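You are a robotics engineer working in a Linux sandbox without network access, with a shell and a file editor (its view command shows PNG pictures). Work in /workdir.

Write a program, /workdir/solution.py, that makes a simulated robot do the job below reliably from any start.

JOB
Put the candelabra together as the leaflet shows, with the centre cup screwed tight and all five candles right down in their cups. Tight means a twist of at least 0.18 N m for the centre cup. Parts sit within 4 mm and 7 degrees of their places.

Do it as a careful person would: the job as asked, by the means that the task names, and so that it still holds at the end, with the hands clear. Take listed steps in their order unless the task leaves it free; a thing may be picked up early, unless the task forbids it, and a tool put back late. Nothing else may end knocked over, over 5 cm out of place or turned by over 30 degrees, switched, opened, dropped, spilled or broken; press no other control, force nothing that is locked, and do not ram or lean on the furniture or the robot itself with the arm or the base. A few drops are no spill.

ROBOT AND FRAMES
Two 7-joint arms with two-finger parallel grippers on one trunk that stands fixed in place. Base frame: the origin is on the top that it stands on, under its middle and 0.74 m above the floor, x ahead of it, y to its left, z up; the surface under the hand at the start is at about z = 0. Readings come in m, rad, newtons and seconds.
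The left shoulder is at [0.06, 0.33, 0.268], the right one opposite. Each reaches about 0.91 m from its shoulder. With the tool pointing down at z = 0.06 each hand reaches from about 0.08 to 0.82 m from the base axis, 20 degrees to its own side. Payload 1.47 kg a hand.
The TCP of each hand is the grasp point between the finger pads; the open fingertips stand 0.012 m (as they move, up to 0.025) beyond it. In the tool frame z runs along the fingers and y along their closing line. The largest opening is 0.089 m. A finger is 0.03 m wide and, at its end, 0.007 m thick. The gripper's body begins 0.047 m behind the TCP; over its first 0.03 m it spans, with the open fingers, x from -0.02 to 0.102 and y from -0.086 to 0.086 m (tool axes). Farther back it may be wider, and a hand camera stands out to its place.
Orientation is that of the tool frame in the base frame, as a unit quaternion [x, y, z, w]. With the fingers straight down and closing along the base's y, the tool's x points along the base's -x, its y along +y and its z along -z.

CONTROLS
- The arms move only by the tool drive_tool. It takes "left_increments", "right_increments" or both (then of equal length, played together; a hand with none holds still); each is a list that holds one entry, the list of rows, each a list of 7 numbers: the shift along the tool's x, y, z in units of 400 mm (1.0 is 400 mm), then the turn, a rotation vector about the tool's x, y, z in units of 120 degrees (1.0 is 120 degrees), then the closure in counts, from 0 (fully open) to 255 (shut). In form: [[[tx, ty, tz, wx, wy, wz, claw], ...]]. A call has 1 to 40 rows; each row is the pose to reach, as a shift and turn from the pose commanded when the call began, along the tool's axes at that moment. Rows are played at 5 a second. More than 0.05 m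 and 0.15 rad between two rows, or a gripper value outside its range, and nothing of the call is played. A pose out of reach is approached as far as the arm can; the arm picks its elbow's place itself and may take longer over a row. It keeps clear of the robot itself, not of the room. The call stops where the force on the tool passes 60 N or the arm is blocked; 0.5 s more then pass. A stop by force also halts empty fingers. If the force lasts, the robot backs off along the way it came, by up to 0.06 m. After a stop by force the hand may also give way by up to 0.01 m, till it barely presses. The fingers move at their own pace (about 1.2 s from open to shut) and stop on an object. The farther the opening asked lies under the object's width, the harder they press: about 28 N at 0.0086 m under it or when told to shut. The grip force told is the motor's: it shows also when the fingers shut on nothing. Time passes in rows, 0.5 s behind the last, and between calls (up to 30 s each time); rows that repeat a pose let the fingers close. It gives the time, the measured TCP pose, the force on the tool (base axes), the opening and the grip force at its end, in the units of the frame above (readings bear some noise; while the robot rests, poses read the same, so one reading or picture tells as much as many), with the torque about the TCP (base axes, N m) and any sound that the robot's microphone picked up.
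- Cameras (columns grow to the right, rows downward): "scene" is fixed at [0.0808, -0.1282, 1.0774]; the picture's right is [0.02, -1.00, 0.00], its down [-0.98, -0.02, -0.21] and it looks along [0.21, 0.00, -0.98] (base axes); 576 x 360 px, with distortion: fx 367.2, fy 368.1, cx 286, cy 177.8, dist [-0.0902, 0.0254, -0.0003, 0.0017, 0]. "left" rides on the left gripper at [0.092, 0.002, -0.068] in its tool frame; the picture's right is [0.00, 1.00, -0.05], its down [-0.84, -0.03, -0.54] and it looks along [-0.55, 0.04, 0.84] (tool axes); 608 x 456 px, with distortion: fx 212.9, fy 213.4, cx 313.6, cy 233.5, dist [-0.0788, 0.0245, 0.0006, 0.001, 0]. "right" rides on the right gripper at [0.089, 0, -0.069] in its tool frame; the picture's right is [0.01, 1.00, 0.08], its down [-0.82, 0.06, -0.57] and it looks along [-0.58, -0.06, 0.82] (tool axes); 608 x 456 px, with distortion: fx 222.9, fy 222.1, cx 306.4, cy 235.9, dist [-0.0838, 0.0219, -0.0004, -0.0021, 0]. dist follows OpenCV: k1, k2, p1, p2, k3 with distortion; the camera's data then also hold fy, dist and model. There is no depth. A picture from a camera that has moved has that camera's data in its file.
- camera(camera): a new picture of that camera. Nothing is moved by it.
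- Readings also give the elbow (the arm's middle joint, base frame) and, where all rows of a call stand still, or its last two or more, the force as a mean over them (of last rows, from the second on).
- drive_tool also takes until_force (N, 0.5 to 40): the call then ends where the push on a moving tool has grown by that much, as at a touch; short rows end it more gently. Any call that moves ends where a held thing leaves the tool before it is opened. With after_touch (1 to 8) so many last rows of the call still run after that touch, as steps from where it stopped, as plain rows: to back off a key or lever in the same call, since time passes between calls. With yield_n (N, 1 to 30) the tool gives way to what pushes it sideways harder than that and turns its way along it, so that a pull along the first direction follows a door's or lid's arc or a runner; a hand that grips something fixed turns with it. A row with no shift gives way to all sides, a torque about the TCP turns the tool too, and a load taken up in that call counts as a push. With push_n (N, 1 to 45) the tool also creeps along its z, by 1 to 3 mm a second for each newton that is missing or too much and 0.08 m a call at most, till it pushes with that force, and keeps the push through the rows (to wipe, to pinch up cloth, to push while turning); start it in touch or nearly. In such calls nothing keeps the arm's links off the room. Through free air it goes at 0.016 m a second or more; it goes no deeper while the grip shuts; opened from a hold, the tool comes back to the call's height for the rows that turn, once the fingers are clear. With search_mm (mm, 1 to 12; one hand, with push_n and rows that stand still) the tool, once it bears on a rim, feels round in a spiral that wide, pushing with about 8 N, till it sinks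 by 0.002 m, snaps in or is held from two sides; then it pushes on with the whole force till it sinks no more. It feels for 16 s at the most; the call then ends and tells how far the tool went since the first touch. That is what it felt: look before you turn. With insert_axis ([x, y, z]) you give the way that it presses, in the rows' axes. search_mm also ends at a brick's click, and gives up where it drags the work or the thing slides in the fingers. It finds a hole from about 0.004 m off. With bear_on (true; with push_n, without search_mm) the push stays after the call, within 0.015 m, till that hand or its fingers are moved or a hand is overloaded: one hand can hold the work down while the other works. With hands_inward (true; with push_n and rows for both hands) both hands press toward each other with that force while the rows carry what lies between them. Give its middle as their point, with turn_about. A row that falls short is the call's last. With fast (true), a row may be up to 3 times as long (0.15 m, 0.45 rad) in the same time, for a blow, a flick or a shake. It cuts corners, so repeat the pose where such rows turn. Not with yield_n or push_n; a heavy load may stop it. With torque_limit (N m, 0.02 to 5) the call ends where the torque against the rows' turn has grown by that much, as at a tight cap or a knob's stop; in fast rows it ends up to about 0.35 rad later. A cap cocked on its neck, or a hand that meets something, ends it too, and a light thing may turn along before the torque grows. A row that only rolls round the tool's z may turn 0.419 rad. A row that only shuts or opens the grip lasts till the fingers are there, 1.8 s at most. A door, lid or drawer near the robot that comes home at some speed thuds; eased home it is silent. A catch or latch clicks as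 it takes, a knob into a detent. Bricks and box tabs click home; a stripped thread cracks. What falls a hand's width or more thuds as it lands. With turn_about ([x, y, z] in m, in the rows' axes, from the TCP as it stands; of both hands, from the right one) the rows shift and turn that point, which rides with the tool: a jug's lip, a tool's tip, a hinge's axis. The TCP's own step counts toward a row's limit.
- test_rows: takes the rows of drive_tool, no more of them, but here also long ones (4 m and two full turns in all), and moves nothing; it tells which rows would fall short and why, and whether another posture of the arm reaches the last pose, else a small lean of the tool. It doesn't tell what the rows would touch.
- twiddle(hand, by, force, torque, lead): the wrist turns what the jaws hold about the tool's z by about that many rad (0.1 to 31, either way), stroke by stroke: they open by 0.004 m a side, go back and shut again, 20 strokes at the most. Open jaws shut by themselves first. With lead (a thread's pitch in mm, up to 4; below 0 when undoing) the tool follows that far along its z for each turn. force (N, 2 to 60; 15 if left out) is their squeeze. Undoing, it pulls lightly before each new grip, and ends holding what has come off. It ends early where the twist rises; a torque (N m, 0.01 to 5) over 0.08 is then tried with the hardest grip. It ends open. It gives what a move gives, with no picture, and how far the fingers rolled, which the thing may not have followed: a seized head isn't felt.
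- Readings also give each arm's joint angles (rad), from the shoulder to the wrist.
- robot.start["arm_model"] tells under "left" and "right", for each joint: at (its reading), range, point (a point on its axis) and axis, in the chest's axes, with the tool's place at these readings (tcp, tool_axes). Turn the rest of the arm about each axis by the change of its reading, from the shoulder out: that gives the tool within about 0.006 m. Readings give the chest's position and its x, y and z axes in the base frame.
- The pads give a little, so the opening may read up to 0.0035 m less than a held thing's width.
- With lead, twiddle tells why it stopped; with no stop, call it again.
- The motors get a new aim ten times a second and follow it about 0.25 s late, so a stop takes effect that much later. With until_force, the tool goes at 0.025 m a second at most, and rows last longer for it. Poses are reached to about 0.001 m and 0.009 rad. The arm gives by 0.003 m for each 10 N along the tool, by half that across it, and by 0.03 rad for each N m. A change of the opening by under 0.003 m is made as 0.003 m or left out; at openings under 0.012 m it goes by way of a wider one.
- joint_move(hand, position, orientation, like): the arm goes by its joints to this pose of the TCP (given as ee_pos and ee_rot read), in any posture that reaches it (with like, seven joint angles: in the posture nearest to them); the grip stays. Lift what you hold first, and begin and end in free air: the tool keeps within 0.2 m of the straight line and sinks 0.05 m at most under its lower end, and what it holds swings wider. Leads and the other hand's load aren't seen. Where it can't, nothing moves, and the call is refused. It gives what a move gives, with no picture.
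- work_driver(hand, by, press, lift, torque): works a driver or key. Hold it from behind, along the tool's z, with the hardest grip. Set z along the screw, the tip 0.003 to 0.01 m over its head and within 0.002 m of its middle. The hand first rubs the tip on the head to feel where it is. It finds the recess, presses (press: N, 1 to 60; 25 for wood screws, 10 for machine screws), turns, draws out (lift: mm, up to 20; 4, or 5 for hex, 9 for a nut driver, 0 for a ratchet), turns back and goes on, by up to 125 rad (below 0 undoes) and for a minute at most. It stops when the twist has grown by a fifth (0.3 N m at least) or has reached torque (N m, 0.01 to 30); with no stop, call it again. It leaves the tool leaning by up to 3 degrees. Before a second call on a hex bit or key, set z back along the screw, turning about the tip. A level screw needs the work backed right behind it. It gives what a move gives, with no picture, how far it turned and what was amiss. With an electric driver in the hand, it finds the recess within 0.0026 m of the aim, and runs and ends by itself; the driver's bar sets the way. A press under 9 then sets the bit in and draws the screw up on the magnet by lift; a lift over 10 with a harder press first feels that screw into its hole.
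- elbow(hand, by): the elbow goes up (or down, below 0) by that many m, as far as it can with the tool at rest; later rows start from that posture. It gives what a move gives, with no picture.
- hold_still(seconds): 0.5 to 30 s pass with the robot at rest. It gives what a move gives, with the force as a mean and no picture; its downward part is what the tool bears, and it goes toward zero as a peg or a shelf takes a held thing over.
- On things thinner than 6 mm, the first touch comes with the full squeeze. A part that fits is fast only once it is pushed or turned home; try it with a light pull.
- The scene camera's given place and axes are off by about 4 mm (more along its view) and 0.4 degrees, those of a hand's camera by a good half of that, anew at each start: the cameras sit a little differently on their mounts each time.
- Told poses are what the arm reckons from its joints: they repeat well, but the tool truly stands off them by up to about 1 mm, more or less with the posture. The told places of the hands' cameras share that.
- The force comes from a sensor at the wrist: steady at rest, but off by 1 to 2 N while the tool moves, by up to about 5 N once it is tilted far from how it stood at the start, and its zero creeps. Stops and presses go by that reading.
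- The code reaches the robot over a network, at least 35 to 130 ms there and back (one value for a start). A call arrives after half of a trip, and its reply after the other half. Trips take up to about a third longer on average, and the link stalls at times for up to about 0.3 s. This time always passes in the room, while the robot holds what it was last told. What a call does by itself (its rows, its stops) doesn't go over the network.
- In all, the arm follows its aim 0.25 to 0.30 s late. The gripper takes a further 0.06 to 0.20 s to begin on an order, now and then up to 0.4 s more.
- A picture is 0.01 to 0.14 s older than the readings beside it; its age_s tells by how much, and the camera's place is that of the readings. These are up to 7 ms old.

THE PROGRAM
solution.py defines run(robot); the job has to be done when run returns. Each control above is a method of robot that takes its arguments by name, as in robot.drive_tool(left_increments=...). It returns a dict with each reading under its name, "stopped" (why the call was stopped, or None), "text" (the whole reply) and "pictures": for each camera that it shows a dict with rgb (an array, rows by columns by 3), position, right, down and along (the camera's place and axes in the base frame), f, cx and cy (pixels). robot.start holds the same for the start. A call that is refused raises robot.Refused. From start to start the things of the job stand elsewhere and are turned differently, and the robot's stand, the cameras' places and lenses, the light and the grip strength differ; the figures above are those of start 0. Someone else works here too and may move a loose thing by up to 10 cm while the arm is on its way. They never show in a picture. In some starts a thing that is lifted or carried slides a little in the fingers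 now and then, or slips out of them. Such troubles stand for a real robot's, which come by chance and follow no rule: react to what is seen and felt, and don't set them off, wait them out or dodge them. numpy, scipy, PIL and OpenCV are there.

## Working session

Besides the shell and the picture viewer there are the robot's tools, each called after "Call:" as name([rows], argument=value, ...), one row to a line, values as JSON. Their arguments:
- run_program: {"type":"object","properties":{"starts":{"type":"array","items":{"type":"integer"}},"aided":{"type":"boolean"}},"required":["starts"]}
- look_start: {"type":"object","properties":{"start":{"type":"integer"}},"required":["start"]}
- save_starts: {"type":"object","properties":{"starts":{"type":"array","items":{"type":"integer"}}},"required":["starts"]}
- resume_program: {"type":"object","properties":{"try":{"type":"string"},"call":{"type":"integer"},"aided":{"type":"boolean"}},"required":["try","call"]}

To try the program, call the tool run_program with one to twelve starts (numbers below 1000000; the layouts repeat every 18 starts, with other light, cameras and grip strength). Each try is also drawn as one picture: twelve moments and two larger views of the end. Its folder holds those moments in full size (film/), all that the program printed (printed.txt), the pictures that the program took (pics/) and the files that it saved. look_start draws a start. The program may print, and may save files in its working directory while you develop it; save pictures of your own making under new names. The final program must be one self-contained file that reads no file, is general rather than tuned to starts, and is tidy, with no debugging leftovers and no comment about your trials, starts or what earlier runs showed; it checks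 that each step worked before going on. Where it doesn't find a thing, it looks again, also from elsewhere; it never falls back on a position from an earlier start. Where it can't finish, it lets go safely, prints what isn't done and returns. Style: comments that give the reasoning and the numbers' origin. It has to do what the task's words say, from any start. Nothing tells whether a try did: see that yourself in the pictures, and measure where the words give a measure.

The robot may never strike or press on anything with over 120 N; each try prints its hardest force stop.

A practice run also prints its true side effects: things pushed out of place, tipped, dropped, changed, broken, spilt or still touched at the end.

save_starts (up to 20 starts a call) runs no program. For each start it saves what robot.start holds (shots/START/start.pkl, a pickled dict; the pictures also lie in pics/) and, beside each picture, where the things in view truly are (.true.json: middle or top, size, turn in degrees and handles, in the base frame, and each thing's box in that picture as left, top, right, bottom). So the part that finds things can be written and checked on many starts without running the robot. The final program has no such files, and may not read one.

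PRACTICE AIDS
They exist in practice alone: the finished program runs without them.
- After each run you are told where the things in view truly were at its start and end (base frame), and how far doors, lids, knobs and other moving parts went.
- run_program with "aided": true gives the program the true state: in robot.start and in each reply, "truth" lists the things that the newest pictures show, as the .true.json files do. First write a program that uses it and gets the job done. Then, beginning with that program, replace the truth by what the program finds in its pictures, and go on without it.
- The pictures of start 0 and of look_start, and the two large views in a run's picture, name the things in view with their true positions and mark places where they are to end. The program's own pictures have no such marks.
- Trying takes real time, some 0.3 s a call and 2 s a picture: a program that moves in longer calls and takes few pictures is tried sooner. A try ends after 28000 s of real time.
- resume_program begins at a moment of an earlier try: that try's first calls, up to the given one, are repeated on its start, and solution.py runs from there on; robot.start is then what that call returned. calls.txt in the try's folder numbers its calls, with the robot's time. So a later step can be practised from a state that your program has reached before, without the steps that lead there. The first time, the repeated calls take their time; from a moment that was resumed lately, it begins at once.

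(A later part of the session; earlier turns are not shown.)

```bash
cd /workdir && cat src/p6_handle.py src/p7_job.py
```

```text
# ---------------------------------------------------------------------------
# Handling the parts
# ---------------------------------------------------------------------------

# Width between the pads, and the height on the part down to which the fingers reach:
# just clear of the table, of the cup's collar, and of the candles next door.
HOLDS = {LONG: (0.032, 0.003), SHORT: (0.032, 0.003), BEAD: (0.037, 0.003), PAN: (0.055, 0.002),
         CUP: (0.0285, 0.028), CANDLE: (0.021, 0.058)}
PLAY = 0.02  # the jaws open that much wider than the part
HOVER = 0.06  # the hand takes a last look from that far off
# Slants of the tool against a part's axis: to carry it upright, to stand it up, and to carry it lying.
CARRYING = np.array([0, 12, -12, 22, -22, 30, -30]) * DEG
RIGHTING = np.array([-33, 55, 62]) * DEG
LAYING = np.array([90, -90]) * DEG
STRAIGHT = CARRYING[:1]


def grasp(shape, slant):
    """The tool's pose in the part's frame. The pads, 30 mm wide, reach 15 mm past the part's axis."""
    width, floor = HOLDS[shape]
    tool, ahead = turn(Y, slant) @ DOWN, -1 if slant > 0 else 1
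    corners = carry(tool, lattice((-0.015, 0.015), [0], [fingertip(width)]))
    return shift([ahead * (0.015 - (ahead * corners[:, 0]).max()), 0, floor - corners[:, 2].min()]) @ tool


class Seat:
    """Where a part belongs on another, and how far above that place it comes free."""

    def __init__(self, part, base, offset, depth):
        self.part, self.base, self.offset, self.depth = part, base, offset, depth

    @property
    def pose(self):
        return self.base.pose @ self.offset


class Handler(Lookout):
    """Chooses hand and grasp, picks parts up and sets them down."""

    def __init__(self, robot):
        super().__init__(robot)
        # After each mishap more chance enters the choice, so that another grasp gets its turn.
        self.mishaps, self.chance = 0, np.random.default_rng(0)

    def tools(self, shape, poses, slant):
        """Tool poses that hold a part at these poses, raised if the fingers would graze the table."""
        tools = poses @ grasp(shape, slant)
        lowest = carry(tools, lattice((-0.016, 0.016), [0], [fingertip(HOLDS[shape][0])]))[..., 2].min(-1)
        return shift((self.table.level + 0.002 - lowest).clip(0, None)[..., None] * Z) @ tools

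    def efforts(self, thing, poses, slants, points=None):
        """For each hand, slant and pose of a thing: the least risk of holding it there, and that pose turned to suit."""
        shape = thing.shape
        points = self.obstacles([thing]) if points is None else points
        spun_poses = poses[:, None] @ turn(Z, np.arange(0, 360, 180 if shape in BRANCHES else 22.5) * DEG)
        costs = np.zeros((2, len(slants), *spun_poses.shape[:2]))
        for a, arm in enumerate(self.arms):
            risk = self.judge(arm, HOLDS[shape][0] + PLAY, points, alone=True)
            for s, slant in enumerate(slants):
                tools = self.tools(shape, spun_poses.reshape(-1, 4, 4), slant)
                cost = 9.0 * ((abs(tools[:, 2, 1]) > 0.2) | (tools[:, 2, 2] > -0.4))  # the jaws close level, from above
                for way in (0 * Z, -HOVER * tools[:, :3, 2], 2 * HOVER * Z):
                    left = cost < 2
                    if left.any():
                        cost[left] = np.maximum(cost[left], risk((shift(way) @ tools)[left]))
                # Of equally safe grasps, take an upright one near the hand, at an easy distance from the shoulder.
                cost += 9 * (cost > TOO_RISKY) + 0.35 * abs(slant) * (slants is CARRYING) + 0.1 * arm.miss(tools)
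                cost += 0.3 * abs(norm((place(tools) - arm.shoulder)[:, :2]) - 0.4)
                cost += 0.05 * self.mishaps * (self.chance.random(len(cost)) + self.chance.random())
                costs[a, s] = cost.reshape(len(poses), -1)
        return costs.min(-1), spun_poses[np.arange(len(poses)), costs.argmin(-1)]

    def spots(self, thing, rest):
        """Poses at which a part could be set down, away from the branches and best where both hands reach."""
        shape = thing.shape
        points = lattice(np.arange(0.1, 0.7, 0.04), span(0.68, 0.04), [0])
        room = cKDTree(self.obstacles([thing])[:, :2]).query(points[:, :2])[0] - shape.radius
        free = (room > 0.015) & (self.table.inset(points) > 0.12) & (norm((points - self.foot.middle)[:, :2]) > 0.19)
        points = points[free][np.argsort((norm(points - 0.3 * X) - 2 * room.clip(0, 0.05))[free])[:16]]
        if len(points) == 0:
            raise NoWay("no room on the table")
        yaws = np.arange(1 if rest is UPRIGHT and shape not in BRANCHES else 8) * 45 * DEG
        poses = shift(points)[:, None] @ turn(Z, yaws) @ rest @ shift(-shape.middle)
        return rested(shape, poses.reshape(-1, 4, 4), self.table.level)

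    def plan(self, seat, aside):
        """The next move of a part toward its seat: hand, slant, the part's pose now and at the goal, and if that is the seat."""
        part, points = seat.part, self.obstacles([seat.part])
        fitting, seated = self.efforts(part, seat.pose[None], STRAIGHT, points[norm((points - place(seat.pose))[:, :2]) > 0.021])
        moves = []

        def consider(slants, leaving, goals, final=False):
            taking, here = self.efforts(part, part.pose[None], slants)
            a, s, g = np.unravel_index((taking + leaving).argmin(), leaving.shape)
            moves.append(((taking + leaving).min(), self.arms[a], slants[s], here[a, s, 0], goals[a, s, g], final))

        def by_way_of(spots, slants, onward):
            """Each stop on the table, where a hand can take the part afresh, counts as a risk of 0.6."""
            leaving, goals = self.efforts(part, spots, slants)
            consider(slants, leaving + onward + 0.6, goals)

        if upright(part) and not aside:
            consider(STRAIGHT, fitting, seated, final=True)
        if not moves or moves[0][0] > 1.1:
            spots = self.spots(part, UPRIGHT)
            onward = (self.efforts(part, spots, STRAIGHT)[0] + fitting).min((0, 1))
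            by_way_of(spots, CARRYING if upright(part) else RIGHTING, onward)
            if not upright(part) and moves[0][0] > 1.9:
                spots = self.spots(part, LYING)
                by_way_of(spots, LAYING, self.efforts(part, spots, RIGHTING)[0].min((0, 1)) + onward.min() + 0.6)
        cost, *move = min(moves, key=lambda move: move[0])
        if cost > 9:
            raise NoWay(f"neither hand gets at the {part.shape.name}")
        return move

    def pick(self, arm, thing, slant):
        shape = thing.shape
        arm.open_to(HOLDS[shape][0] + PLAY)
        for _ in range(3):
            self.travel(arm, self.tools(shape, thing.pose, slant) @ shift(-HOVER * Z))
            before, swing = thing.pose, 0 if round_from_above(thing) else 0.01 / shape.radius
            if track([thing], [arm.look()], self.things, 0.015, swing) < SEEN[shape]:
                thing.pose = before
                raise Trouble(f"the {shape.name} is not where it was")
            if norm(carry(before, shape.cloud) - thing.cloud).max() < 6 * MM:
                break
        tool = self.tools(shape, thing.pose, slant)
        if arm.feel(tool, 5) or arm.miss(tool) > 3 * MM:
            raise Trouble(f"the {arm.name} hand met something on its way to the {shape.name}")
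        arm.open_to(0)
        # The pads give, so the opening may read up to 3.5 mm under the part's width.
        if not -5 * MM < arm.opening - HOLDS[shape][0] < 3 * MM:
            raise Trouble(f"the {shape.name} is not between the fingers as it should be")
        arm.held, arm.grip, arm.width = thing, inv(arm.pose) @ thing.pose, arm.opening
        arm.grip[1, 3] = 0  # the jaws centre it
        arm.move(shift(HOVER * Z) @ arm.aim)

    def sight_held(self, arm, view):
        """Measure how the part sits between the pads, where it may have slid or swivelled."""
        thing, tool = arm.held, arm.pose
        pads, swivel = tool @ shift(0.015 * Z), 3 * DEG * (thing.shape in BRANCHES)
        x, z, pitch, yaw = lattice(span(6 * MM, 1.5 * MM), np.arange(-3, 13, 1.5) * MM, span(8 * DEG, 4 * DEG),
                                   span(2 * swivel, 2 * DEG)).T
        motions = pads @ shift(np.c_[x, 0 * x, z]) @ turn(Y, pitch) @ turn(Z, yaw) @ inv(pads)
        slid = Thing(thing.shape, motions[agreement([thing], [view], motions, blur=1.5).argmax()] @ thing.pose)
        refine([thing], [view], [MM, MM, 0, DEG, 2 * DEG, swivel], frame=pads)
        refine([slid], [view], [MM, MM, MM, DEG, 2 * DEG, swivel], frame=pads)
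        # One picture tells depth poorly, so a slide counts only if it fits clearly better.
        if agreement([slid], [view])[0] > agreement([thing], [view])[0] + 0.04:
            thing.pose = slid.pose
        arm.grip = inv(tool) @ thing.pose

    def let_go(self, arm):
        arm.held = None
        arm.open_to(arm.opening + PLAY)
        arm.move(arm.aim @ shift(-0.07 * Z))

    def set_down(self, arm, goal):
        thing = arm.held
        self.travel(arm, shift(0.04 * Z) @ goal @ inv(arm.grip))
        self.sight_held(arm, arm.look())
        tool = goal @ inv(arm.grip)
        arm.move(shift(0.02 * Z) @ tool)
        arm.feel(shift(-3 * MM * Z) @ tool, 3, step=1.5 * MM)
        self.let_go(arm)
        thing.pose = goal

    def put_away(self, arm):
        """Set the held part down on any free spot."""
        thing = arm.held
        slant = np.arctan2(arm.grip[0, 2], -arm.grip[2, 2])
        for rest in (UPRIGHT, LYING):
            costs, goals = (result[self.arms.index(arm), 0] for result in self.efforts(thing, self.spots(thing, rest), [slant]))
            for index in np.argsort(costs)[:min(4, (costs < 9).sum())]:
                with contextlib.suppress(NoWay):
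                    return self.set_down(arm, goals[index])
        raise Trouble(f"there is no place for the {thing.shape.name}")

    def free_hands(self):
        """Back the hands out of whatever they are at, and set down what they hold."""
        for arm in self.arms:
            low = place(arm.pose)[2] < 0.28
            if low and not arm.held and arm.claw == 255:
                arm.open_to(arm.opening + PLAY)
            if low:
                arm.feel(shift(HOVER * Z) @ arm.aim if arm.held else arm.aim @ shift(-HOVER * Z), 12)
            if arm.held:
                self.put_away(arm)


# ---------------------------------------------------------------------------
# The job
# ---------------------------------------------------------------------------

SEATED = 2.5 * MM  # a part no higher than this is down; the job allows 4 mm
THREAD = 5.3 * MM  # the centre cup drops onto its stud till this much is left to screw
# Twists in N m. The job asks for 0.18, and the wrist reads to about 0.03.
TIGHT, TIGHTEST = 0.21, 0.26


class Job(Handler):
    def __init__(self, robot):
        super().__init__(robot)
        self.seats, self.tight = [], False

    def lay_out(self):
        """The seats in the leaflet's order. Candles go from low to high; of like parts, those by the foot go first."""
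        nearest = sorted(self.things, key=lambda thing: norm(thing.middle - self.foot.middle))
        (long,), (short,), pans, (bead,), candles, (cup,) = ([t for t in nearest if t.shape is shape] for shape in KIT)
        stack = ((long, 0.095, 0), (bead, 0.111, 0), (short, 0.133, np.pi / 2), (cup, 0.149, 0))
        seats = [Seat(part, self.foot, shift(z * Z) @ turn(Z, yaw), STUD_TOP - z) for part, z, yaw in stack]
        sockets = [(long, -0.115), (long, 0.115), (short, -0.085), (short, 0.085)]
        for parts, z in ((pans, 0.0178), (candles, 0.022)):
            seats += [Seat(part, base, shift([x, 0, z]), 0.042 - z) for part, (base, x) in zip(parts, sockets)]
        return seats + [Seat(candles[4], cup, shift(0.026 * Z), 0.02)]

    def access(self, part):
        return self.efforts(part, part.pose[None], CARRYING if upright(part) else LAYING)[0].min()

    def rehearse(self):
        """For each seat, the risk of picking its part up once all the earlier ones are in place, and the seat's pose."""
        before, results = [seat.part.pose for seat in self.seats], []
        for seat in self.seats:
            results.append((self.access(seat.part), seat.pose))
            seat.part.pose = seat.pose
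        for seat, pose in zip(self.seats, before):
            seat.part.pose = pose
        return results

    def prepare(self):
        """Find everything, choose the way of the long branch, stand up what lies and move what it would overhang."""
        self.take_stock()
        self.seats, options = self.lay_out(), []
        for _ in range(2):
            self.foot.pose = self.foot.pose @ turn(Z, np.pi / 2)
            options.append((self.rehearse(), self.foot.pose))
        results, self.foot.pose = min(options, key=lambda option: sum(min(risk, 1) for risk, _ in option[0]))
        for seat, (risk, pose) in zip(self.seats, results):
            if not upright(seat.part) or risk > self.access(seat.part) + 0.4:
                self.persist(self.set_aside, Seat(seat.part, self.foot, inv(self.foot.pose) @ pose, seat.depth))

    def persist(self, step, seat):
        """Repeat a step till it reports success, and look things over after each mishap."""
        self.mishaps, trouble = 0, None
        for _ in range(12):
            try:
                if trouble:
                    self.recover(seat)
                trouble = None
                if step(seat):
                    return
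            except Trouble as mishap:
                self.mishaps, trouble = self.mishaps + 1, mishap
        raise Hopeless(str(trouble or f"no progress with the {seat.part.shape.name}"))

    def recover(self, seat):
        """Empty the hands, and see where the stand and the part are now."""
        part = seat.part
        self.free_hands()
        self.regain_stand()
        if part in self.built:
            return
        last = part.pose
        if norm((part.middle - place(seat.pose))[:2]) < 0.04 and self.gauge(seat, self.circle_seat(seat)) is not None:
            return
        part.pose = rested(part.shape, last, self.table.level)
        part.pose = self.find_again(part)

    def set_aside(self, seat):
        arm, slant, seat.part.pose, goal, _ = self.plan(seat, aside=True)
        self.pick(arm, seat.part, slant)
        self.set_down(arm, goal)
        return upright(seat.part)

    def advance(self, seat):
        """Bring a part one move nearer to its seat. Tells whether it sits there."""
        part = seat.part
        if part in self.built:
            return True
        arm, slant, part.pose, goal, final = self.plan(seat, aside=False)
        spin = inv(seat.pose) @ goal
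        self.pick(arm, part, slant)
        if not final:
            self.set_down(arm, goal)
            return False
        self.insert(arm, seat, spin)
        if part.shape is CUP:
            self.run_down(arm)
        self.let_go(arm)
        self.gauge(seat, [arm.look()])
        if part not in self.built:
            raise Trouble(f"the {part.shape.name} does not sit in its place")
        return True

    def circle_seat(self, seat):
        return self.circle(carry(seat.pose, seat.part.shape.high[2] * Z), [0.2] * 3)

    def gauge(self, seat, views):
        """How far above its seat a part is seen, or None if it isn't there. If it is down, it counts as built in."""
        part = seat.part
        if not self.sight_stand(views):
            raise Trouble("the stand is not where it was")
        guess = Thing(part.shape, seat.pose @ turn(Z, heading((inv(seat.pose) @ part.pose)[:3, 0])))
        others = [thing for thing in self.things if thing is not part]
        rise, yaw = lattice(np.arange(-3 * MM, seat.depth + 4 * MM, MM), span(6 * DEG * (part.shape in BRANCHES), 0.75 * DEG)).T
        motions = shift(rise[:, None] * Z) @ about(guess.middle, turn(Z, yaw))
        guess.pose = motions[agreement([guess], views, motions, others, blur=0.8).argmax()] @ guess.pose
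        lean = DEG * (part.shape is CANDLE)  # a candle has that much play in its socket
        refine([guess], views, [0.1 * MM, 0.1 * MM, MM, lean, lean, 0], others, frame=seat.pose @ shift(0.01 * Z), reaches=(3, 2, 1.5))
        self.built = [thing for thing in self.built if thing is not part]
        if agreement([guess], views, others=others)[0] < 0.25:
            return None
        part.pose, rise = guess.pose, (place(guess.pose) - place(seat.pose))[2]
        if rise < SEATED:
            part.pose = shift(place(seat.pose) - place(part.pose)) @ part.pose
            self.built.append(part)
        return rise

    def sight_seat(self, arm, seat, above):
        """With the part in the hand, measure both it and its seat in the same pictures, so that their errors cancel."""
        part, views = arm.held, []
        for side in (-0.03, 0.03):  # from straight above, the part would hide its seat
            with contextlib.suppress(NoWay):
                self.travel(arm, above @ shift(side * Y))
                views.append(arm.look())
        if not views:
            raise NoWay(f"no way to the place of the {part.shape.name}")
        self.sight_held(arm, views[-1])
        for view in views:
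            view.load = Thing(part.shape, view.tool @ arm.grip)
        self.things.remove(part)
        there = self.sight_stand(views)
        self.things.append(part)
        if not there:
            raise Trouble("the stand is not where it was")
        copies, mouth = [copy.copy(thing) for thing in self.built], carry(seat.pose, seat.depth * Z)
        refine(copies, [view.near(mouth, 0.025) for view in views], [MM, MM, MM, 0, 0, 0], reaches=(3, 2, 1.5))
        return shift(place(copies[0].pose) - place(self.built[0].pose)) @ seat.pose

    def insert(self, arm, seat, spin):
        for swivel in (0, 5 * DEG, -5 * DEG):  # the post may face a little otherwise than it seemed
            above = shift((seat.depth + 0.045) * Z) @ seat.pose @ spin @ grasp(seat.part.shape, 0)
            target = self.sight_seat(arm, seat, above) @ spin @ turn(Z, swivel)
            home = target @ inv(arm.grip)
            self.travel(arm, shift((seat.depth + 0.02) * Z) @ home)
            if self.lower(arm, shift(THREAD * (seat.part.shape is CUP) * Z) @ home):
                return
            arm.move(shift((place(above) - place(arm.pose))[2] * Z) @ arm.pose)
        raise Trouble(f"the {seat.part.shape.name} does not go on")

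    def lower(self, arm, home):
        """Lower the held part onto its seat, feeling round wherever it rests on a rim. Tells whether it got down."""
        def rise():
            return (place(arm.pose) - place(home))[2]

        # At about 19 N on the long branch's end the stand would tip.
        for push in (6, 9, 12):
            arm.feel(shift(-(rise() + 4 * MM) * Z) @ arm.aim, 3, step=1.5 * MM)
            if rise() > SEATED:
                arm.drive(np.array([arm.aim] * 2), push_n=push, search_mm=3, insert_axis=(-arm.aim[2, :3]).tolist())
                arm.aim = arm.pose
            if rise() < SEATED:
                if arm.held.shape is CANDLE:
                    arm.drive(np.array([arm.aim] * 8), push_n=8)
                    arm.aim = arm.pose
                return True
        return False

    def run_down(self, arm):
        """Spin the cup down its thread with a light grip."""
        arm.held = None
        arm.open_to(HOLDS[CUP][0] + 0.01)
        arm.move(plumb(arm, place(self.foot.pose) * (1, 1, 0) + place(arm.pose) * Z))
        # The stud is an M8, of 1.25 mm pitch, and takes a good four turns.
        for _ in range(4):
            if arm.note(self.robot.twiddle(hand=arm.name, by=4 * np.pi, force=15, lead=1.25, torque=0.08)):
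                return
        raise Trouble("the centre cup turns without end")

    def tighten(self, seat):
        """Twist the cup by its collar, where the pads have most leverage, and read the torque at the wrist."""
        points = self.obstacles([seat.part])
        points = points[norm((points - place(seat.pose))[:, :2]) > 0.021]
        costs, poses = self.efforts(seat.part, seat.pose[None], STRAIGHT, points)
        arm = self.arms[costs.argmin()]
        # The jaws close across the short branch, whose bows rise beside the collar.
        tools = seat.pose @ turn(Z, np.array([100, -80]) * DEG) @ shift((0.0155 + fingertip(0.034)) * Z) @ DOWN
        risk = self.judge(arm, 0.046, points, alone=True)
        tool = tools[(risk(tools) + risk(tools @ turn(Z, 24 * DEG)) + 0.1 * arm.miss(tools)).argmin()]
        arm.open_to(0.046)
        self.travel(arm, shift(HOVER * Z) @ tool)
        if arm.feel(tool, 5):
            raise Trouble("the hand met something beside the centre cup")
        idle, twists = arm.read("moment")[2], [0]
        arm.open_to(0)
        # By its own weight the foot may hold on the cloth to 0.2 N m only, so the hand presses it down.
        # Too much of that uses up the pads' friction; later tries vary it.
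        push = (14, 22, 8)[self.mishaps % 3]
        arm.drive(np.array([arm.aim] * 5), push_n=push, bear_on=True)
        while len(twists) < 9 and np.mean(twists[-2:]) < TIGHTEST:
            arm.drive(np.array([arm.aim @ turn(Z, 3 * DEG)] * 3), push_n=push, bear_on=True)
            twists.append(arm.read("moment")[2] - idle)
            self.tight |= bool(np.mean(twists[-2:]) > TIGHT)
        arm.drive(np.array([arm.aim] * 8), push_n=1)
        arm.aim = arm.pose
        self.let_go(arm)
        if not self.sight_stand([arm.look()]):
            self.regain_stand()
        if not self.tight:
            raise Trouble("the centre cup does not get tight")
        return True

    def inspect(self):
        """Look the whole candelabra over; what seems amiss gets a closer look."""
        views = self.circle(carry(self.foot.pose, 0.17 * Z), [0.27] * 4)
        for seat in self.seats:
            self.gauge(seat, views)
            if seat.part not in self.built:
                self.gauge(seat, self.circle_seat(seat))

    def work(self):
        self.prepare()
        for seat in self.seats:
            self.persist(self.advance, seat)
            if seat.part.shape is CUP and not self.tight:
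                self.persist(self.tighten, seat)
        self.inspect()

    def undone(self):
        loose = [f"a {seat.part.shape.name} is not in its place" for seat in self.seats if seat.part not in self.built]
        return (loose if self.seats else ["nothing is put together"]) + ["the centre cup is not tight"] * (not self.tight)

    def withdraw(self):
        """Leave the hands empty and high up by the shoulders."""
        with contextlib.suppress(Trouble):
            self.free_hands()
        for arm in self.arms:
            with contextlib.suppress(Trouble):
                self.park(arm, lambda angles: np.zeros(len(angles)), 1)


def run(robot):
    job = Job(robot)
    try:
        job.work()
    except (Trouble, Hopeless) as trouble:
        print("Stopped:", trouble)
    job.withdraw()
    print("Not done: " + "; ".join(job.undone()) if job.undone() else "The candelabra is put together.")
```

```bash
cd /workdir && cat dev/log.py dev/lib.py dev/resume.py dev/show.sh dev/build.sh; ls runs | tail -20
```

```text
# ======================= development logging (not part of the final program) =======================
import pickle as _pk, time as _time
np.set_printoptions(suppress=True, precision=2, linewidth=220)
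_LOG = {'views': [], 'calls': 0}
def _save():
    _pk.dump(_LOG, open('log.pkl', 'wb'))
_look = Arm.look
def _look2(self):
    r = self.robot.camera(camera=self.name); p = r['pictures'][self.name]; _LOG['calls'] += 1
    v = View(p, self.mount, self.pose, self.opening); v.index = len(_LOG['views']); v.truth = r.get('truth')
    job = _LOG_JOB[0] if _LOG_JOB else None
    _LOG['views'].append(dict(cam=self.name, pic={k: x for k, x in p.items() if k != 'rgb'}, tool=self.pose, opening=self.opening, mount=self.mount.error.copy(),
        truth=r.get('truth'), call=_LOG['calls'], level=job.table.level if job else 0, things=[(t.shape.name, t.pose.copy(), t is self.held) for t in job.things] if job else []))
    print(f'  [{_LOG["calls"]}] look {v.index} {self.name}')
    return v
_LOG_JOB = []
Arm.look = _look2
def lean_and_yaw(pose):
    axis = np.cross(-Z, pose[:3, 2])
    lean = unit(axis) * np.arctan2(norm(axis), -pose[2, 2])
    return lean, heading((turn(-lean) @ pose @ DOWN)[:3, 0])
_note = Arm.note
def _note2(self, reading, aim=None):
    _LOG['calls'] += 1
    r = _note(self, reading, aim)
    import sys
    names = []; f = sys._getframe(1)
    while f and len(names) < 3:
        if not f.f_code.co_name.startswith('_') and f.f_code.co_name not in ('drive', 'swing', 'run', '<module>'): names.append(f.f_code.co_name)
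        f = f.f_back
    lean, yaw = lean_and_yaw(self.pose)
    extra = {k: v for k, v in reading.items() if not k.startswith(('left', 'right', 'chest')) and k not in ('text', 'pictures', 'truth', 'time', 'stopped')}
    print(f'    [{_LOG["calls"]}]', '<'.join(names), self.name[0], (place(self.pose) * 1000).round(1), 'e', ((place(self.pose) - place(self.aim)) * 1000).round(1), 'yaw %.1f lean %.1f' % (yaw / DEG, norm(lean) / DEG), 'F', self.read('ft_force'), 'M', self.read('moment'), 'op %.1f' % (self.opening * 1000),
          'q', self.read('joint angles').round(1), 't', reading['time'], ('STOP ' + r[:70]) if r else '', extra or '')
    return r
Arm.note = _note2
import io as _io, zlib as _zlib
class _P(_pk.Pickler):
    def persistent_id(self, o):
        if isinstance(o, Shape): return ('shape', o.name)
        if isinstance(o, type) and globals().get(o.__name__) is o and o.__module__ == Shape.__module__: return ('class', o.__name__)
        if isinstance(o, View): return ('none',)
        if _LOG_JOB and o is _LOG_JOB[0].robot: return ('robot',)
def _snap(tag, extra=None):
    if not _LOG_JOB: return
    f = _io.BytesIO(); _P(f).dump((_LOG_JOB[0], extra)); S = _LOG.setdefault('snaps', [])
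    S.append((tag, _LOG['calls'], _zlib.compress(f.getvalue(), 1))); return len(S) - 1
_tinit = Trouble.__init__
def _tinit2(self, *a):
    import sys
    loc = {k: v for k, v in sys._getframe(1).f_locals.items() if isinstance(v, (Arm, Thing, Seat)) or isinstance(v, np.ndarray) and v.size <= 16}
    print('  TROUBLE', *a, '[snap %s]' % _snap(a[0] if a else '', loc)); _tinit(self, *a)
Trouble.__init__ = _tinit2
_pinit = Planner.__init__
def _pinit2(self, robot):
    _pinit(self, robot); _LOG_JOB[:] = [self]; _LOG['start'] = {k: v for k, v in robot.start.items() if k != 'pictures'}
Planner.__init__ = _pinit2
_NAMES = {'bead': 'spacer bead', 'candle': 'red candle', 'foot': 'candelabra foot'}
def _err(t):
    for e in _LOG['views'][::-1][:12]:
        c = [x for x in e['truth'] or [] if x['name'] == _NAMES.get(t.shape.name, t.shape.name)]
        if c:
            x = min(c, key=lambda x: norm(t.middle - x['centre']))
            if norm(t.middle - x['centre']) > 0.03 and len(c) < KIT.get(t.shape, 1): continue
            s = 'err %s' % ((t.middle - x['centre']) * 1000).round(1)
            if t.shape in (LONG, SHORT, FOOT): s += ' yaw %.1f' % (wrap(heading(t.pose[:3, 0]) - x['yaw'] * DEG, np.pi / 2) / DEG)
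            return s + ' tilt %.1f/%d' % (np.arccos(min(1, t.pose[2, 2])) / DEG, x['tilt'])
    return 'at %s tilt %.1f yaw %.1f' % ((t.middle * 1000).round(1), np.arccos(min(1, t.pose[2, 2])) / DEG, heading(t.pose[:3, 0]) / DEG)
def _wrap(owner, name, after, before=None):
    f = owner[name] if isinstance(owner, dict) else getattr(owner, name)
    def g(*a, **k):
        b = before(*a, **k) if before else None
        t = _time.process_time(); r = f(*a, **k)
        s = after(r, b, *a, **k)
        if s: print('*', name, s, '(%.1fs)' % (_time.process_time() - t))
        return r
    g.__code__ = g.__code__.replace(co_name='_g')
    owner.__setitem__(name, g) if isinstance(owner, dict) else setattr(owner, name, g)
import sys as _sys
_wrap(globals(), 'track', lambda r, b, g, *a, **k: None if _sys._getframe(2).f_code.co_name == 'identify' else '%s %.2f %s' % (g[0].shape.name, r, _err(g[0])))
_wrap(globals(), 'candidates', lambda r, b, s, *a: '%s %s' % (s.name, [round(float(x[0]), 2) for x in r[:KIT.get(s, 1) + 3]]))
_wrap(Job, 'identify', lambda r, b, j, t: '%s %.2f %s' % (t.shape.name, r, _err(t)))
_wrap(Job, 'find', lambda r, b, *a, **k: '; '.join(t.shape.name + ' ' + _err(t) for t in r))
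_wrap(Job, 'calibrate', lambda r, b, j: ' '.join('%s %s %s' % (arm.name, place(arm.mount.error) * 1000, rotvec(arm.mount.error) / DEG) for arm in j.arms) + ' level %.1f foot %s' % (j.table.level * 1000, _err(j.foot)))
_wrap(Job, 'rehearse', lambda r, b, j: str([round(float(x[0]), 2) for x in r]))
_wrap(Job, 'plan', lambda r, b, j, seat, *a, **k: '#%s %s %s slant %.0f from %s to %s final %s' % ([s.part for s in j.seats].index(seat.part), seat.part.shape.name, r[0].name, r[1] / DEG, place(r[2]), place(r[3]), r[4]))
_wrap(Job, 'gauge', lambda r, b, j, seat, views: '%s rise %s agree %.2f %s' % (seat.part.shape.name, r and round(r * 1000, 1), agreement([seat.part], views, others=j.things)[0], _err(seat.part)))
_wrap(Job, 'sight_held', lambda r, b, j, arm, v: '%s agree %.2f moved %s %s %s' % (arm.held.shape.name, agreement([arm.held], [v])[0], ((carry(arm.grip, arm.held.shape.middle) - carry(b, arm.held.shape.middle)) * 1000).round(1), (rotvec(arm.grip @ inv(b)) / DEG).round(1), _err(arm.held)), lambda j, arm, v: arm.grip.copy())
_wrap(Job, 'lower', lambda r, b, j, arm, home: '%s %s calls %d off(tool) %s' % (arm.held.shape.name, r, _LOG['calls'] - b, (place(inv(home) @ arm.pose) * 1000).round(1)), lambda *a: _LOG['calls'])
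_wrap(Job, 'sight_post', lambda r, b, j, v: _err(j.foot))
for _n in ('advance', 'set_aside', 'tighten', 'recover'): _wrap(Job, _n, lambda *a: None, lambda j, seat, n=_n: print('* ====', n, seat.part.shape.name, 'after call', _LOG['calls'], '[snap %s]' % _snap(n, seat)))
_run = run
def run(robot):
    t = _time.process_time()
    try: _run(robot)
    finally:
        _save(); print(' ' * 3000); print('cpu', round(_time.process_time() - t), 'calls', _LOG['calls'], 'views', len(_LOG['views']))
import sys,glob,pickle,time,os
sys.path.insert(0,'/workdir/dev')
from util import load,sheet,grid
for f in sorted(glob.glob('/workdir/src/p*.py')): exec(compile(open(f).read(),f,'exec'))
np.set_printoptions(suppress=True,precision=2,linewidth=200)
BY={'long branch':LONG,'short branch':SHORT,'spacer bead':BEAD,'drip pan':PAN,'red candle':CANDLE,'centre cup':CUP,'candelabra foot':FOOT}
def view_of(f,mounts):
    p,d=load(f); c=d['cam']; s=d['state']; m=mounts.setdefault(c,Mount())
    if c=='scene': v=View(p,m)
    else:
        T=shift(s[c+'_ee_pos']); T[:3,:3]=Rotation.from_quat(s[c+'_ee_rot']).as_matrix()
        v=View(p,m,T,s[c+'_opening'])
    v.truth=d['reply'].get('truth'); v.cam=c; return v
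def truth_things(tr):
    out=[]
    for t in tr:
        if t['name'] in BY:
            s=BY[t['name']]; out.append(Thing(s,shift([*t['centre'][:2],t['foot_top_z'][0]])@turn(Z,t['yaw']*DEG)))
    return out
def overlay(v,group,others=(),size=600,pad=1.25,dots=True,gain=1.0):
    pts,tg=v.outline(group,others)
    if len(pts)==0: return np.zeros((size,size,3),np.uint8)
    uv=v.project(pts); c=(uv.min(0)+uv.max(0))/2; k=size/(pad*np.ptp(uv,axis=0).max()+4)
    M=np.array([[k,0,size/2-k*c[0]],[0,k,size/2-k*c[1]]])
    im=cv2.warpAffine(v.rgb,M,(size,size),flags=cv2.INTER_CUBIC)
    im=(255*(im/255.)**(0.75)).astype(np.uint8)
    if dots:
        for q in (uv-c)*k+size/2: cv2.circle(im,(int(q[0]*16),int(q[1]*16)),20,(0,255,255),-1,cv2.LINE_AA,4)
    return im
class FakeRobot:
    def __init__(s,start): s.start=start
    def camera(s,camera): return s.start
def start_of(i): return pickle.load(open(f'/workdir/shots/{i}/start.pkl','rb'))
SH={s.name:s for s in BY.values()}
def run_views(d,shared=True):
    L=pickle.load(open(d+'/log.pkl','rb')); fs=[f for f in sorted(glob.glob(d+'/pics/*.png'),key=lambda f:int(os.path.basename(f).split('_')[0])) if '/000_' not in f and 'scene' not in f]
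    fs=fs[-len(L['views']):]
    assert len(fs)==len(L['views']),(len(fs),len(L['views']))
    M={'left':Mount(),'right':Mount()}; V=[]
    for k,(f,e) in enumerate(zip(fs,L['views'])):
        m=M[e['cam']]
        if not shared: m=Mount(); m.error=e['mount']
        v=View(dict(e['pic'],rgb=cv2.imread(f)[:,:,::-1]),m,e['tool'],e['opening']); v.truth=e['truth']; v.cam=e['cam']; v.entry=e; v.index=k; V.append(v)
    return V,M,L
RUNS=[f'/workdir/runs/013_start{i}' for i in range(18,27)]+[f'/workdir/runs/014_start{i}' for i in range(27,36)]
def all_truth(V):
    out=[]
    for v in V:
        for t in v.truth or []:
            if not any(t['name']==o['name'] and norm(np.array(t['centre'])-o['centre'])<0.005 for o in out): out.append(t)
    return out
def true_level(tr): return [t['foot_top_z'][0] for t in tr if t['name']=='candelabra foot'][0]

import io,zlib
def restore(d,k,robot=None):
    L=pickle.load(open(d+'/log.pkl','rb')); tag,call,blob=L['snaps'][k]
    class U(pickle.Unpickler):
        def persistent_load(self,p): return {'shape':lambda:SH[p[1]],'class':lambda:globals()[p[1]],'none':lambda:None,'robot':lambda:robot}[p[0]]()
    return U(io.BytesIO(zlib.decompress(blob))).load()
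def put(arm,pose,q=None):
    q=arm.solve(pose[None])[0][0] if q is None else q
    arm.reading=dict(arm.reading); arm.reading[arm.name+'_ee_pos']=place(pose); arm.reading[arm.name+'_ee_rot']=Rotation.from_matrix(pose[:3,:3]).as_quat(); arm.reading[arm.name+'_joint angles']=q; arm.aim=pose
    if arm.held: arm.held.pose=pose@arm.grip
def map_image(job,k=4):
    H=job.table.heights.reshape(len(job.table.xs),-1)
    ins=(job.table.inset(job.table.cells)>0).reshape(H.shape)
    im=cv2.applyColorMap((H/0.28*255).astype(np.uint8),cv2.COLORMAP_JET); im[~ins]//=3
    im=cv2.resize(im[::-1,::-1],None,fx=k,fy=k,interpolation=0)
    px=lambda p:(int((job.table.ys[-1]-p[1])/0.01*k+k/2),int((job.table.xs[-1]-p[0])/0.01*k+k/2))
    for t in job.things:
        for p in t.cloud: cv2.circle(im,px(p),1,{'red':(0,0,255),'gold':(0,200,255),'silver':(200,200,200)}[t.shape.colour],-1)
    for a in job.arms:
        for b in a.balls(a.read('joint angles')[None])[0]: cv2.circle(im,px(b),int(b[3]*100*k),(255,255,255),1)
    return im
# usage: resume.py RUN SNAP  -> solution.py that carries on from that snapshot
import sys,pickle,base64,subprocess
subprocess.run('/workdir/dev/build.sh')
L=pickle.load(open(sys.argv[1]+'/log.pkl','rb')); tag,call,blob=L['snaps'][int(sys.argv[2])]
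open('/workdir/solution.py','a').write(f'''
import base64 as _b64
_BLOB = {base64.b64encode(blob)!r}
def _jinit(self, robot):
    SH = {{s.name: s for s in (FOOT, *KIT)}}
    class U(_pk.Unpickler):
        def persistent_load(s, p): return {{'shape':lambda:SH[p[1]],'class':lambda:globals()[p[1]],'none':lambda:None,'robot':lambda:robot}}[p[0]]()
    job, extra = U(_io.BytesIO(_zlib.decompress(_b64.b64decode(_BLOB)))).load()
    self.__dict__.update(job.__dict__); _LOG_JOB[:] = [self]; _LOG['calls'] = {call}
Job.__init__ = _jinit
Job.prepare = lambda self: None
''' + (open(sys.argv[3]).read() if len(sys.argv)>3 else ''))
print('resume at call',call,tag)
#!/bin/bash
grep -n -E '^\*|TROUBLE|Not done|Stopped|put together|Error|error' /workdir/runs/$1/printed.txt | cut -c1-${2:-170}
#!/bin/bash
cd /workdir; cat src/p[1-9]*.py dev/log.py > solution.py; python3 -c "
import solution"
013_start24
013_start25
013_start26
014_start27
014_start28
014_start29
014_start30
014_start31
014_start32
014_start33
014_start34
014_start35
015_start4
016_start4
017_start1
017_start4
018_start4
019_start4
020_start1
020_start4
```

```bash
cd /workdir && dev/show.sh 020_start1 150 | grep -v -E 'track foot|====|candidates' | cut -d: -f2- | head -130
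```

```text
* find foot err [3.3 1.5 5. ] yaw -6.0 tilt 0.0/0 (1.4s)
* sight_post err [ 0.4 -0.4 -0. ] yaw -3.3 tilt 0.0/0 (0.5s)
* sight_post err [ 0.4 -0.4 -0.1] yaw -1.6 tilt 0.0/0 (0.5s)
* sight_post err [0.5 0.8 0.8] yaw -1.7 tilt 0.0/0 (1.1s)
* calibrate left [-2.48 -1.37 -3.11] [ 0.28 -0.   -0.32] right [ 1.82  2.92 -6.76] [ 0.43  0.08 -0.14] level -9.2 foot err [0.5 0.8 0.8] yaw -1.7 t
* identify candle 0.37 err [-171.2  823.4  -28.3] tilt 74.2/0 (6.7s)
* identify candle 0.38 err [-190.8  820.8  -28.3] tilt 73.0/0 (6.6s)
* identify candle 0.00 err [-177.6  832.5  -43.7] tilt 90.0/0 (0.4s)
* identify candle 0.37 err [-168.8  825.3  -27.7] tilt 73.5/0 (6.6s)
* identify centre cup 0.42 err [1.5 0.3 0.8] tilt 90.0/90 (2.8s)
* find long branch err [0.8 0.8 0.3] yaw 0.3 tilt 0.0/0; short branch err [ 1.2 -0.2  0.3] yaw -0.6 tilt 0.0/0; drip pan err [0.3 0.  0.3] tilt 0.
* find candle err [-1.3 -1.3  0.3] tilt 0.0/0; candle err [ 0.  -0.5  0.3] tilt 0.0/0 (2.8s)
* rehearse [0.75, 0.67, 0.09, 0.47, 0.16, 0.58, 0.46, 0.26, 0.2, 0.09, 0.12, 0.13, 0.14] (6.1s)
* rehearse [0.75, 0.15, 0.09, 0.54, 0.26, 0.88, 0.59, 0.26, 0.2, 0.09, 0.12, 0.13, 0.14] (6.0s)
* plan #1 bead right slant 0 from [ 0.33  0.25 -0.01] to [ 0.46 -0.12 -0.01] final False (7.5s)
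* track bead 0.89 err [-0.1 -0.6  0.3] tilt 0.0/0 (0.1s)
* sight_held bead agree 0.84 moved [-0.9  0.1  0. ] [ 0.2 -0.3  0. ] err [ 2.1 -0.2  0.5] tilt 0.1/0 (0.1s)
* plan #3 centre cup left slant -90 from [0.23 0.01 0.01] to [ 0.42 -0.22  0.01] final False (4.9s)
* track centre cup 0.50 err [ 1.  -0.5  0.8] tilt 90.0/90 (0.1s)
* sight_held centre cup agree 0.40 moved [ 1.5  0.5 -0.6] [0.9 1.8 0. ] err [ 0.1 -0.5  1.8] tilt 91.8/90 (0.1s)
* plan #3 centre cup right slant 55 from [ 0.42 -0.22  0.01] to [ 0.46 -0.04 -0.01] final False (2.9s)
* track centre cup 0.37 err [ 0.4  0.3 -0.2] tilt 90.0/90 (0.1s)
* sight_held centre cup agree 0.71 moved [-0.6 -0.   0.1] [ 0.3  0.4 -0. ] err [-0.   0.3 -0.8] tilt 0.4/1 (0.1s)
* plan #0 long branch right slant 22 from [ 0.41  0.36 -0.01] to [ 0.5  -0.36 -0.01] final False (3.0s)
* track long branch 0.76 err [ 0.2 -0.4  0.3] yaw -0.2 tilt 0.0/0 (0.1s)
* sight_held long branch agree 0.71 moved [-0.3 -0.2 -0.1] [-0.9  1.3 -0.2] err [-0.1  0.6  0.6] yaw -0.2 tilt 1.6/0 (0.3s)
* plan #0 long branch right slant 0 from [ 0.5  -0.36 -0.01] to [0.32 0.11 0.09] final True (0.1s)
* track long branch 0.70 err [-0.2  0.4  0.3] yaw -0.1 tilt 0.0/0 (0.1s)
* sight_held long branch agree 0.63 moved [-0.7 -0.1 -0. ] [-0.2 -0.  -0.1] err [0.1 1.1 0.9] yaw 0.3 tilt 0.2/0 (0.3s)
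* lower long branch True calls 2 off(tool) [ 2.3 -0.4  3.1] (0.0s)
* gauge long branch rise 0.0 agree 0.55 err [1.2 1.8 0.3] yaw 0.2 tilt 0.0/0 (0.2s)
* plan #1 bead right slant 0 from [ 0.46 -0.12 -0.01] to [0.32 0.1  0.1 ] final True (0.2s)
* track bead 0.92 err [-0.  -0.7  0.3] tilt 0.0/0 (0.0s)
* sight_held bead agree 0.73 moved [-1.   0.3 -0. ] [ 0.2 -0.2 -0. ] err [-0.3  1.8  1. ] tilt 0.3/0 (0.1s)
* lower bead True calls 2 off(tool) [-3.1  0.2  2.4] (0.0s)
* gauge bead rise 2.2 agree 0.61 err [-0.3 -0.2  0.3] tilt 0.0/0 (0.3s)
* plan #2 short branch right slant 0 from [ 0.52 -0.11 -0.01] to [0.32 0.1  0.12] final True (0.1s)
* track short branch 0.64 err [0.8 0.5 0.3] yaw -0.0 tilt 0.0/0 (0.1s)
* sight_held short branch agree 0.59 moved [-0.3  0.3 -1.2] [ 0.2  0.4 -0. ] err [1.  0.2 1.5] yaw -0.1 tilt 0.3/0 (0.2s)
* lower short branch True calls 1 off(tool) [-0.2 -0.1 -1.5] (0.0s)
* gauge short branch rise 0.3 agree 0.53 err [ 1.1 -0.3  0.3] yaw 0.2 tilt 0.0/0 (0.3s)
* plan #3 centre cup right slant 0 from [ 0.46 -0.04 -0.01] to [0.32 0.1  0.14] final True (0.2s)
* track centre cup 0.66 err [ 0.8 -0.5  0.3] tilt 0.0/0 (0.1s)
* sight_held centre cup agree 0.55 moved [-0.8  0.1 -0. ] [0.1 0.1 0. ] err [0.9 0.  1.2] tilt 0.3/0 (0.1s)
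* lower centre cup True calls 1 off(tool) [-0.6 -0.1  0.5] (0.0s)
* gauge centre cup rise 0.9 agree 0.59 err [ 0.6 -0.2  1.3] tilt 0.0/0 (0.4s)
* plan #4 drip pan right slant 0 from [ 0.47  0.09 -0.01] to [ 0.33 -0.01  0.1 ] final True (0.2s)
* track drip pan 0.86 err [-0.7  0.9  0.3] tilt 0.0/0 (0.1s)
* sight_held drip pan agree 0.76 moved [ 0.1  0.1 -0. ] [ 0. -0. -0.] err [0.4 1.5 1.2] tilt 0.3/0 (0.1s)
* lower drip pan True calls 1 off(tool) [-0.2 -0.2 -0.1] (0.0s)
* gauge drip pan rise -0.7 agree 0.79 err [-0.3  0.9  0.1] tilt 0.0/0 (0.3s)
* plan #5 drip pan right slant 0 from [ 0.14  0.13 -0.01] to [0.32 0.22 0.1 ] final True (0.2s)
* track drip pan 0.91 err [-0.5  0.9  0.3] tilt 0.0/0 (0.0s)
* sight_held drip pan agree 0.74 moved [-1.3  0.8  0. ] [ 0.1 -0.7 -0. ] err [ 0.  -1.5  0.1] tilt 1.0/0 (0.1s)
* lower drip pan True calls 1 off(tool) [-0.3  0.  -0.8] (0.0s)
* gauge drip pan rise 0.3 agree 0.85 err [ 0.6 -0.7  0.1] tilt 0.0/0 (0.3s)
* plan #6 drip pan right slant 0 from [ 0.14  0.05 -0.01] to [0.24 0.1  0.14] final True (0.2s)
* track drip pan 0.92 err [1.  0.5 0.3] tilt 0.0/0 (0.1s)
* sight_held drip pan agree 0.93 moved [-0.2  0.2  0. ] [-0.1 -0.3  0. ] err [-0.8 -0.2  0.2] tilt 0.6/0 (0.1s)
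* lower drip pan True calls 1 off(tool) [-0.5  0.2 -0.6] (0.0s)
* gauge drip pan rise 1.1 agree 0.91 err [-0.   0.   0.1] tilt 0.0/0 (0.4s)
* plan #7 drip pan right slant -12 from [ 0.25  0.38 -0.01] to [ 0.42 -0.08 -0.01] final False (7.9s)
* track drip pan 0.89 err [-0.3 -0.1  0.3] tilt 0.0/0 (0.1s)
* sight_held drip pan agree 0.79 moved [-1.2  0.3  0. ] [-0.1 -0.3  0. ] err [-0.6  1.4  0.5] tilt 0.1/0 (0.1s)
* plan #7 drip pan right slant 0 from [ 0.42 -0.08 -0.01] to [0.41 0.11 0.14] final True (0.2s)
* track drip pan 0.87 err [-0.3  0.7  0.3] tilt 0.0/0 (0.0s)
* sight_held drip pan agree 0.90 moved [-0.5  0.1  0. ] [ 0.  -0.7 -0. ] err [-1.1 -0.4  0. ] tilt 0.6/0 (0.1s)
* lower drip pan True calls 1 off(tool) [ 0.1 -0.2 -0.5] (0.0s)
* gauge drip pan rise 0.5 agree 0.90 err [-0.7 -1.   0.1] tilt 0.0/0 (0.4s)
* plan #8 candle left slant 0 from [ 0.3  -0.12 -0.01] to [ 0.33 -0.01  0.11] final True (0.2s)
* track candle 0.57 err [0.7 0.4 0.3] tilt 0.0/0 (0.0s)
* sight_held candle agree 0.84 moved [-0.7  0.3 -0. ] [-0.1  0.1  0. ] err [-0.7  0.4  1.1] tilt 0.1/0 (0.1s)
* lower candle True calls 5 off(tool) [0.6 0.6 0.3] (0.0s)
* gauge candle rise -1.1 agree 0.65 err [-0.1  0.2  0.3] tilt 1.4/1 (0.4s)
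* plan #9 candle left slant 0 from [ 0.23 -0.11 -0.01] to [0.32 0.22 0.11] final True (0.2s)
* track candle 0.58 err [0.6 0.1 0.3] tilt 0.0/0 (0.0s)
* sight_held candle agree 0.69 moved [-1.2  0.1 -0. ] [ 0.3 -0.2  0. ] err [ 0.1 -1.1  0.8] tilt 0.6/1 (0.1s)
* lower candle True calls 5 off(tool) [-1.1  0.5  1.3] (0.0s)
* gauge candle rise 0.0 agree 0.72 err [-0.1  0.7  0.3] tilt 0.2/0 (0.4s)
* plan #10 candle left slant 0 from [ 0.25 -0.17 -0.01] to [0.24 0.1  0.15] final True (0.2s)
* track candle 0.67 err [ 0.7 -0.1  0.3] tilt 0.0/0 (0.0s)
* sight_held candle agree 0.82 moved [-0.6 -0.1  0. ] [ 0.3 -0.   0. ] err [-0.2 -0.4  0.6] tilt 0.5/0 (0.1s)
* lower candle True calls 5 off(tool) [-0.3 -0.3 -1.5] (0.1s)
* gauge candle rise -3.8 agree 0.48 err [-0.9 -3.2 -0.7] tilt 2.4/4 (0.4s)
* plan #11 candle left slant 0 from [ 0.31 -0.18 -0.01] to [0.4  0.1  0.15] final True (0.2s)
* track candle 0.68 err [0.3 0.2 0.3] tilt 0.0/0 (0.0s)
* sight_held candle agree 0.78 moved [-1.4  0.4 -0. ] [-0.3  0.1 -0. ] err [-0.1 -0.3  0.5] tilt 0.3/0 (0.1s)
* lower candle True calls 3 off(tool) [-2.1  1.  -0.3] (0.0s)
* gauge candle rise 1.5 agree 0.56 err [0.9 0.9 0.3] tilt 0.5/1 (0.4s)
* plan #12 candle left slant 0 from [ 0.26 -0.23 -0.01] to [0.32 0.1  0.17] final True (0.2s)
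* track candle 0.64 err [ 1.  -0.2  0.3] tilt 0.0/0 (0.0s)
* sight_held candle agree 0.72 moved [-1.1  0.3 -0. ] [-0.2 -0.1 -0. ] err [-0.3 -0.3  0.3] tilt 0.4/1 (0.1s)
* lower candle True calls 5 off(tool) [ 1.9 -0.   0.5] (0.1s)
  TROUBLE the left hand was held up [snap 19]
* gauge candle rise -1.0 agree 0.72 err [0.7 0.2 0.3] tilt 1.5/2 (1.3s)
* gauge long branch rise -2.3 agree 0.49 err [0.8 1.1 0.3] yaw -0.2 tilt 0.0/0 (2.0s)
* gauge bead rise -0.3 agree 0.61 err [0.8 0.1 1.3] tilt 0.0/0 (1.6s)
* gauge short branch rise -1.6 agree 0.48 err [0.8 0.1 1.3] yaw 0.4 tilt 0.0/0 (1.9s)
* gauge centre cup rise -0.7 agree 0.57 err [0.8 0.1 1.3] tilt 0.0/0 (1.7s)
* gauge drip pan rise -1.3 agree 0.70 err [-0.6  1.3  0.1] tilt 0.0/0 (1.7s)
* gauge drip pan rise -1.4 agree 0.77 err [1.2 0.9 0.1] tilt 0.0/0 (1.8s)
* gauge drip pan rise -1.2 agree 0.80 err [-0.2 -0.1  0.1] tilt 0.0/0 (1.8s)
* gauge drip pan rise -0.7 agree 0.77 err [0.6 0.2 0.1] tilt 0.0/0 (1.7s)
* gauge candle rise -1.3 agree 0.68 err [ 0.4 -0.1  0.3] tilt 1.6/1 (1.7s)
* gauge candle rise -1.0 agree 0.74 err [0.  0.4 0.3] tilt 0.7/0 (1.8s)
* gauge candle rise 0.2 agree 0.67 err [ 0.7 -0.3 -0.7] tilt 2.9/3 (1.7s)
* gauge candle rise -0.8 agree 0.65 err [0.7 0.7 0.3] tilt 0.6/1 (1.7s)
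* gauge candle rise 0.1 agree 0.71 err [0.6 0.4 0.3] tilt 1.8/2 (1.7s)
The candelabra is put together.
```

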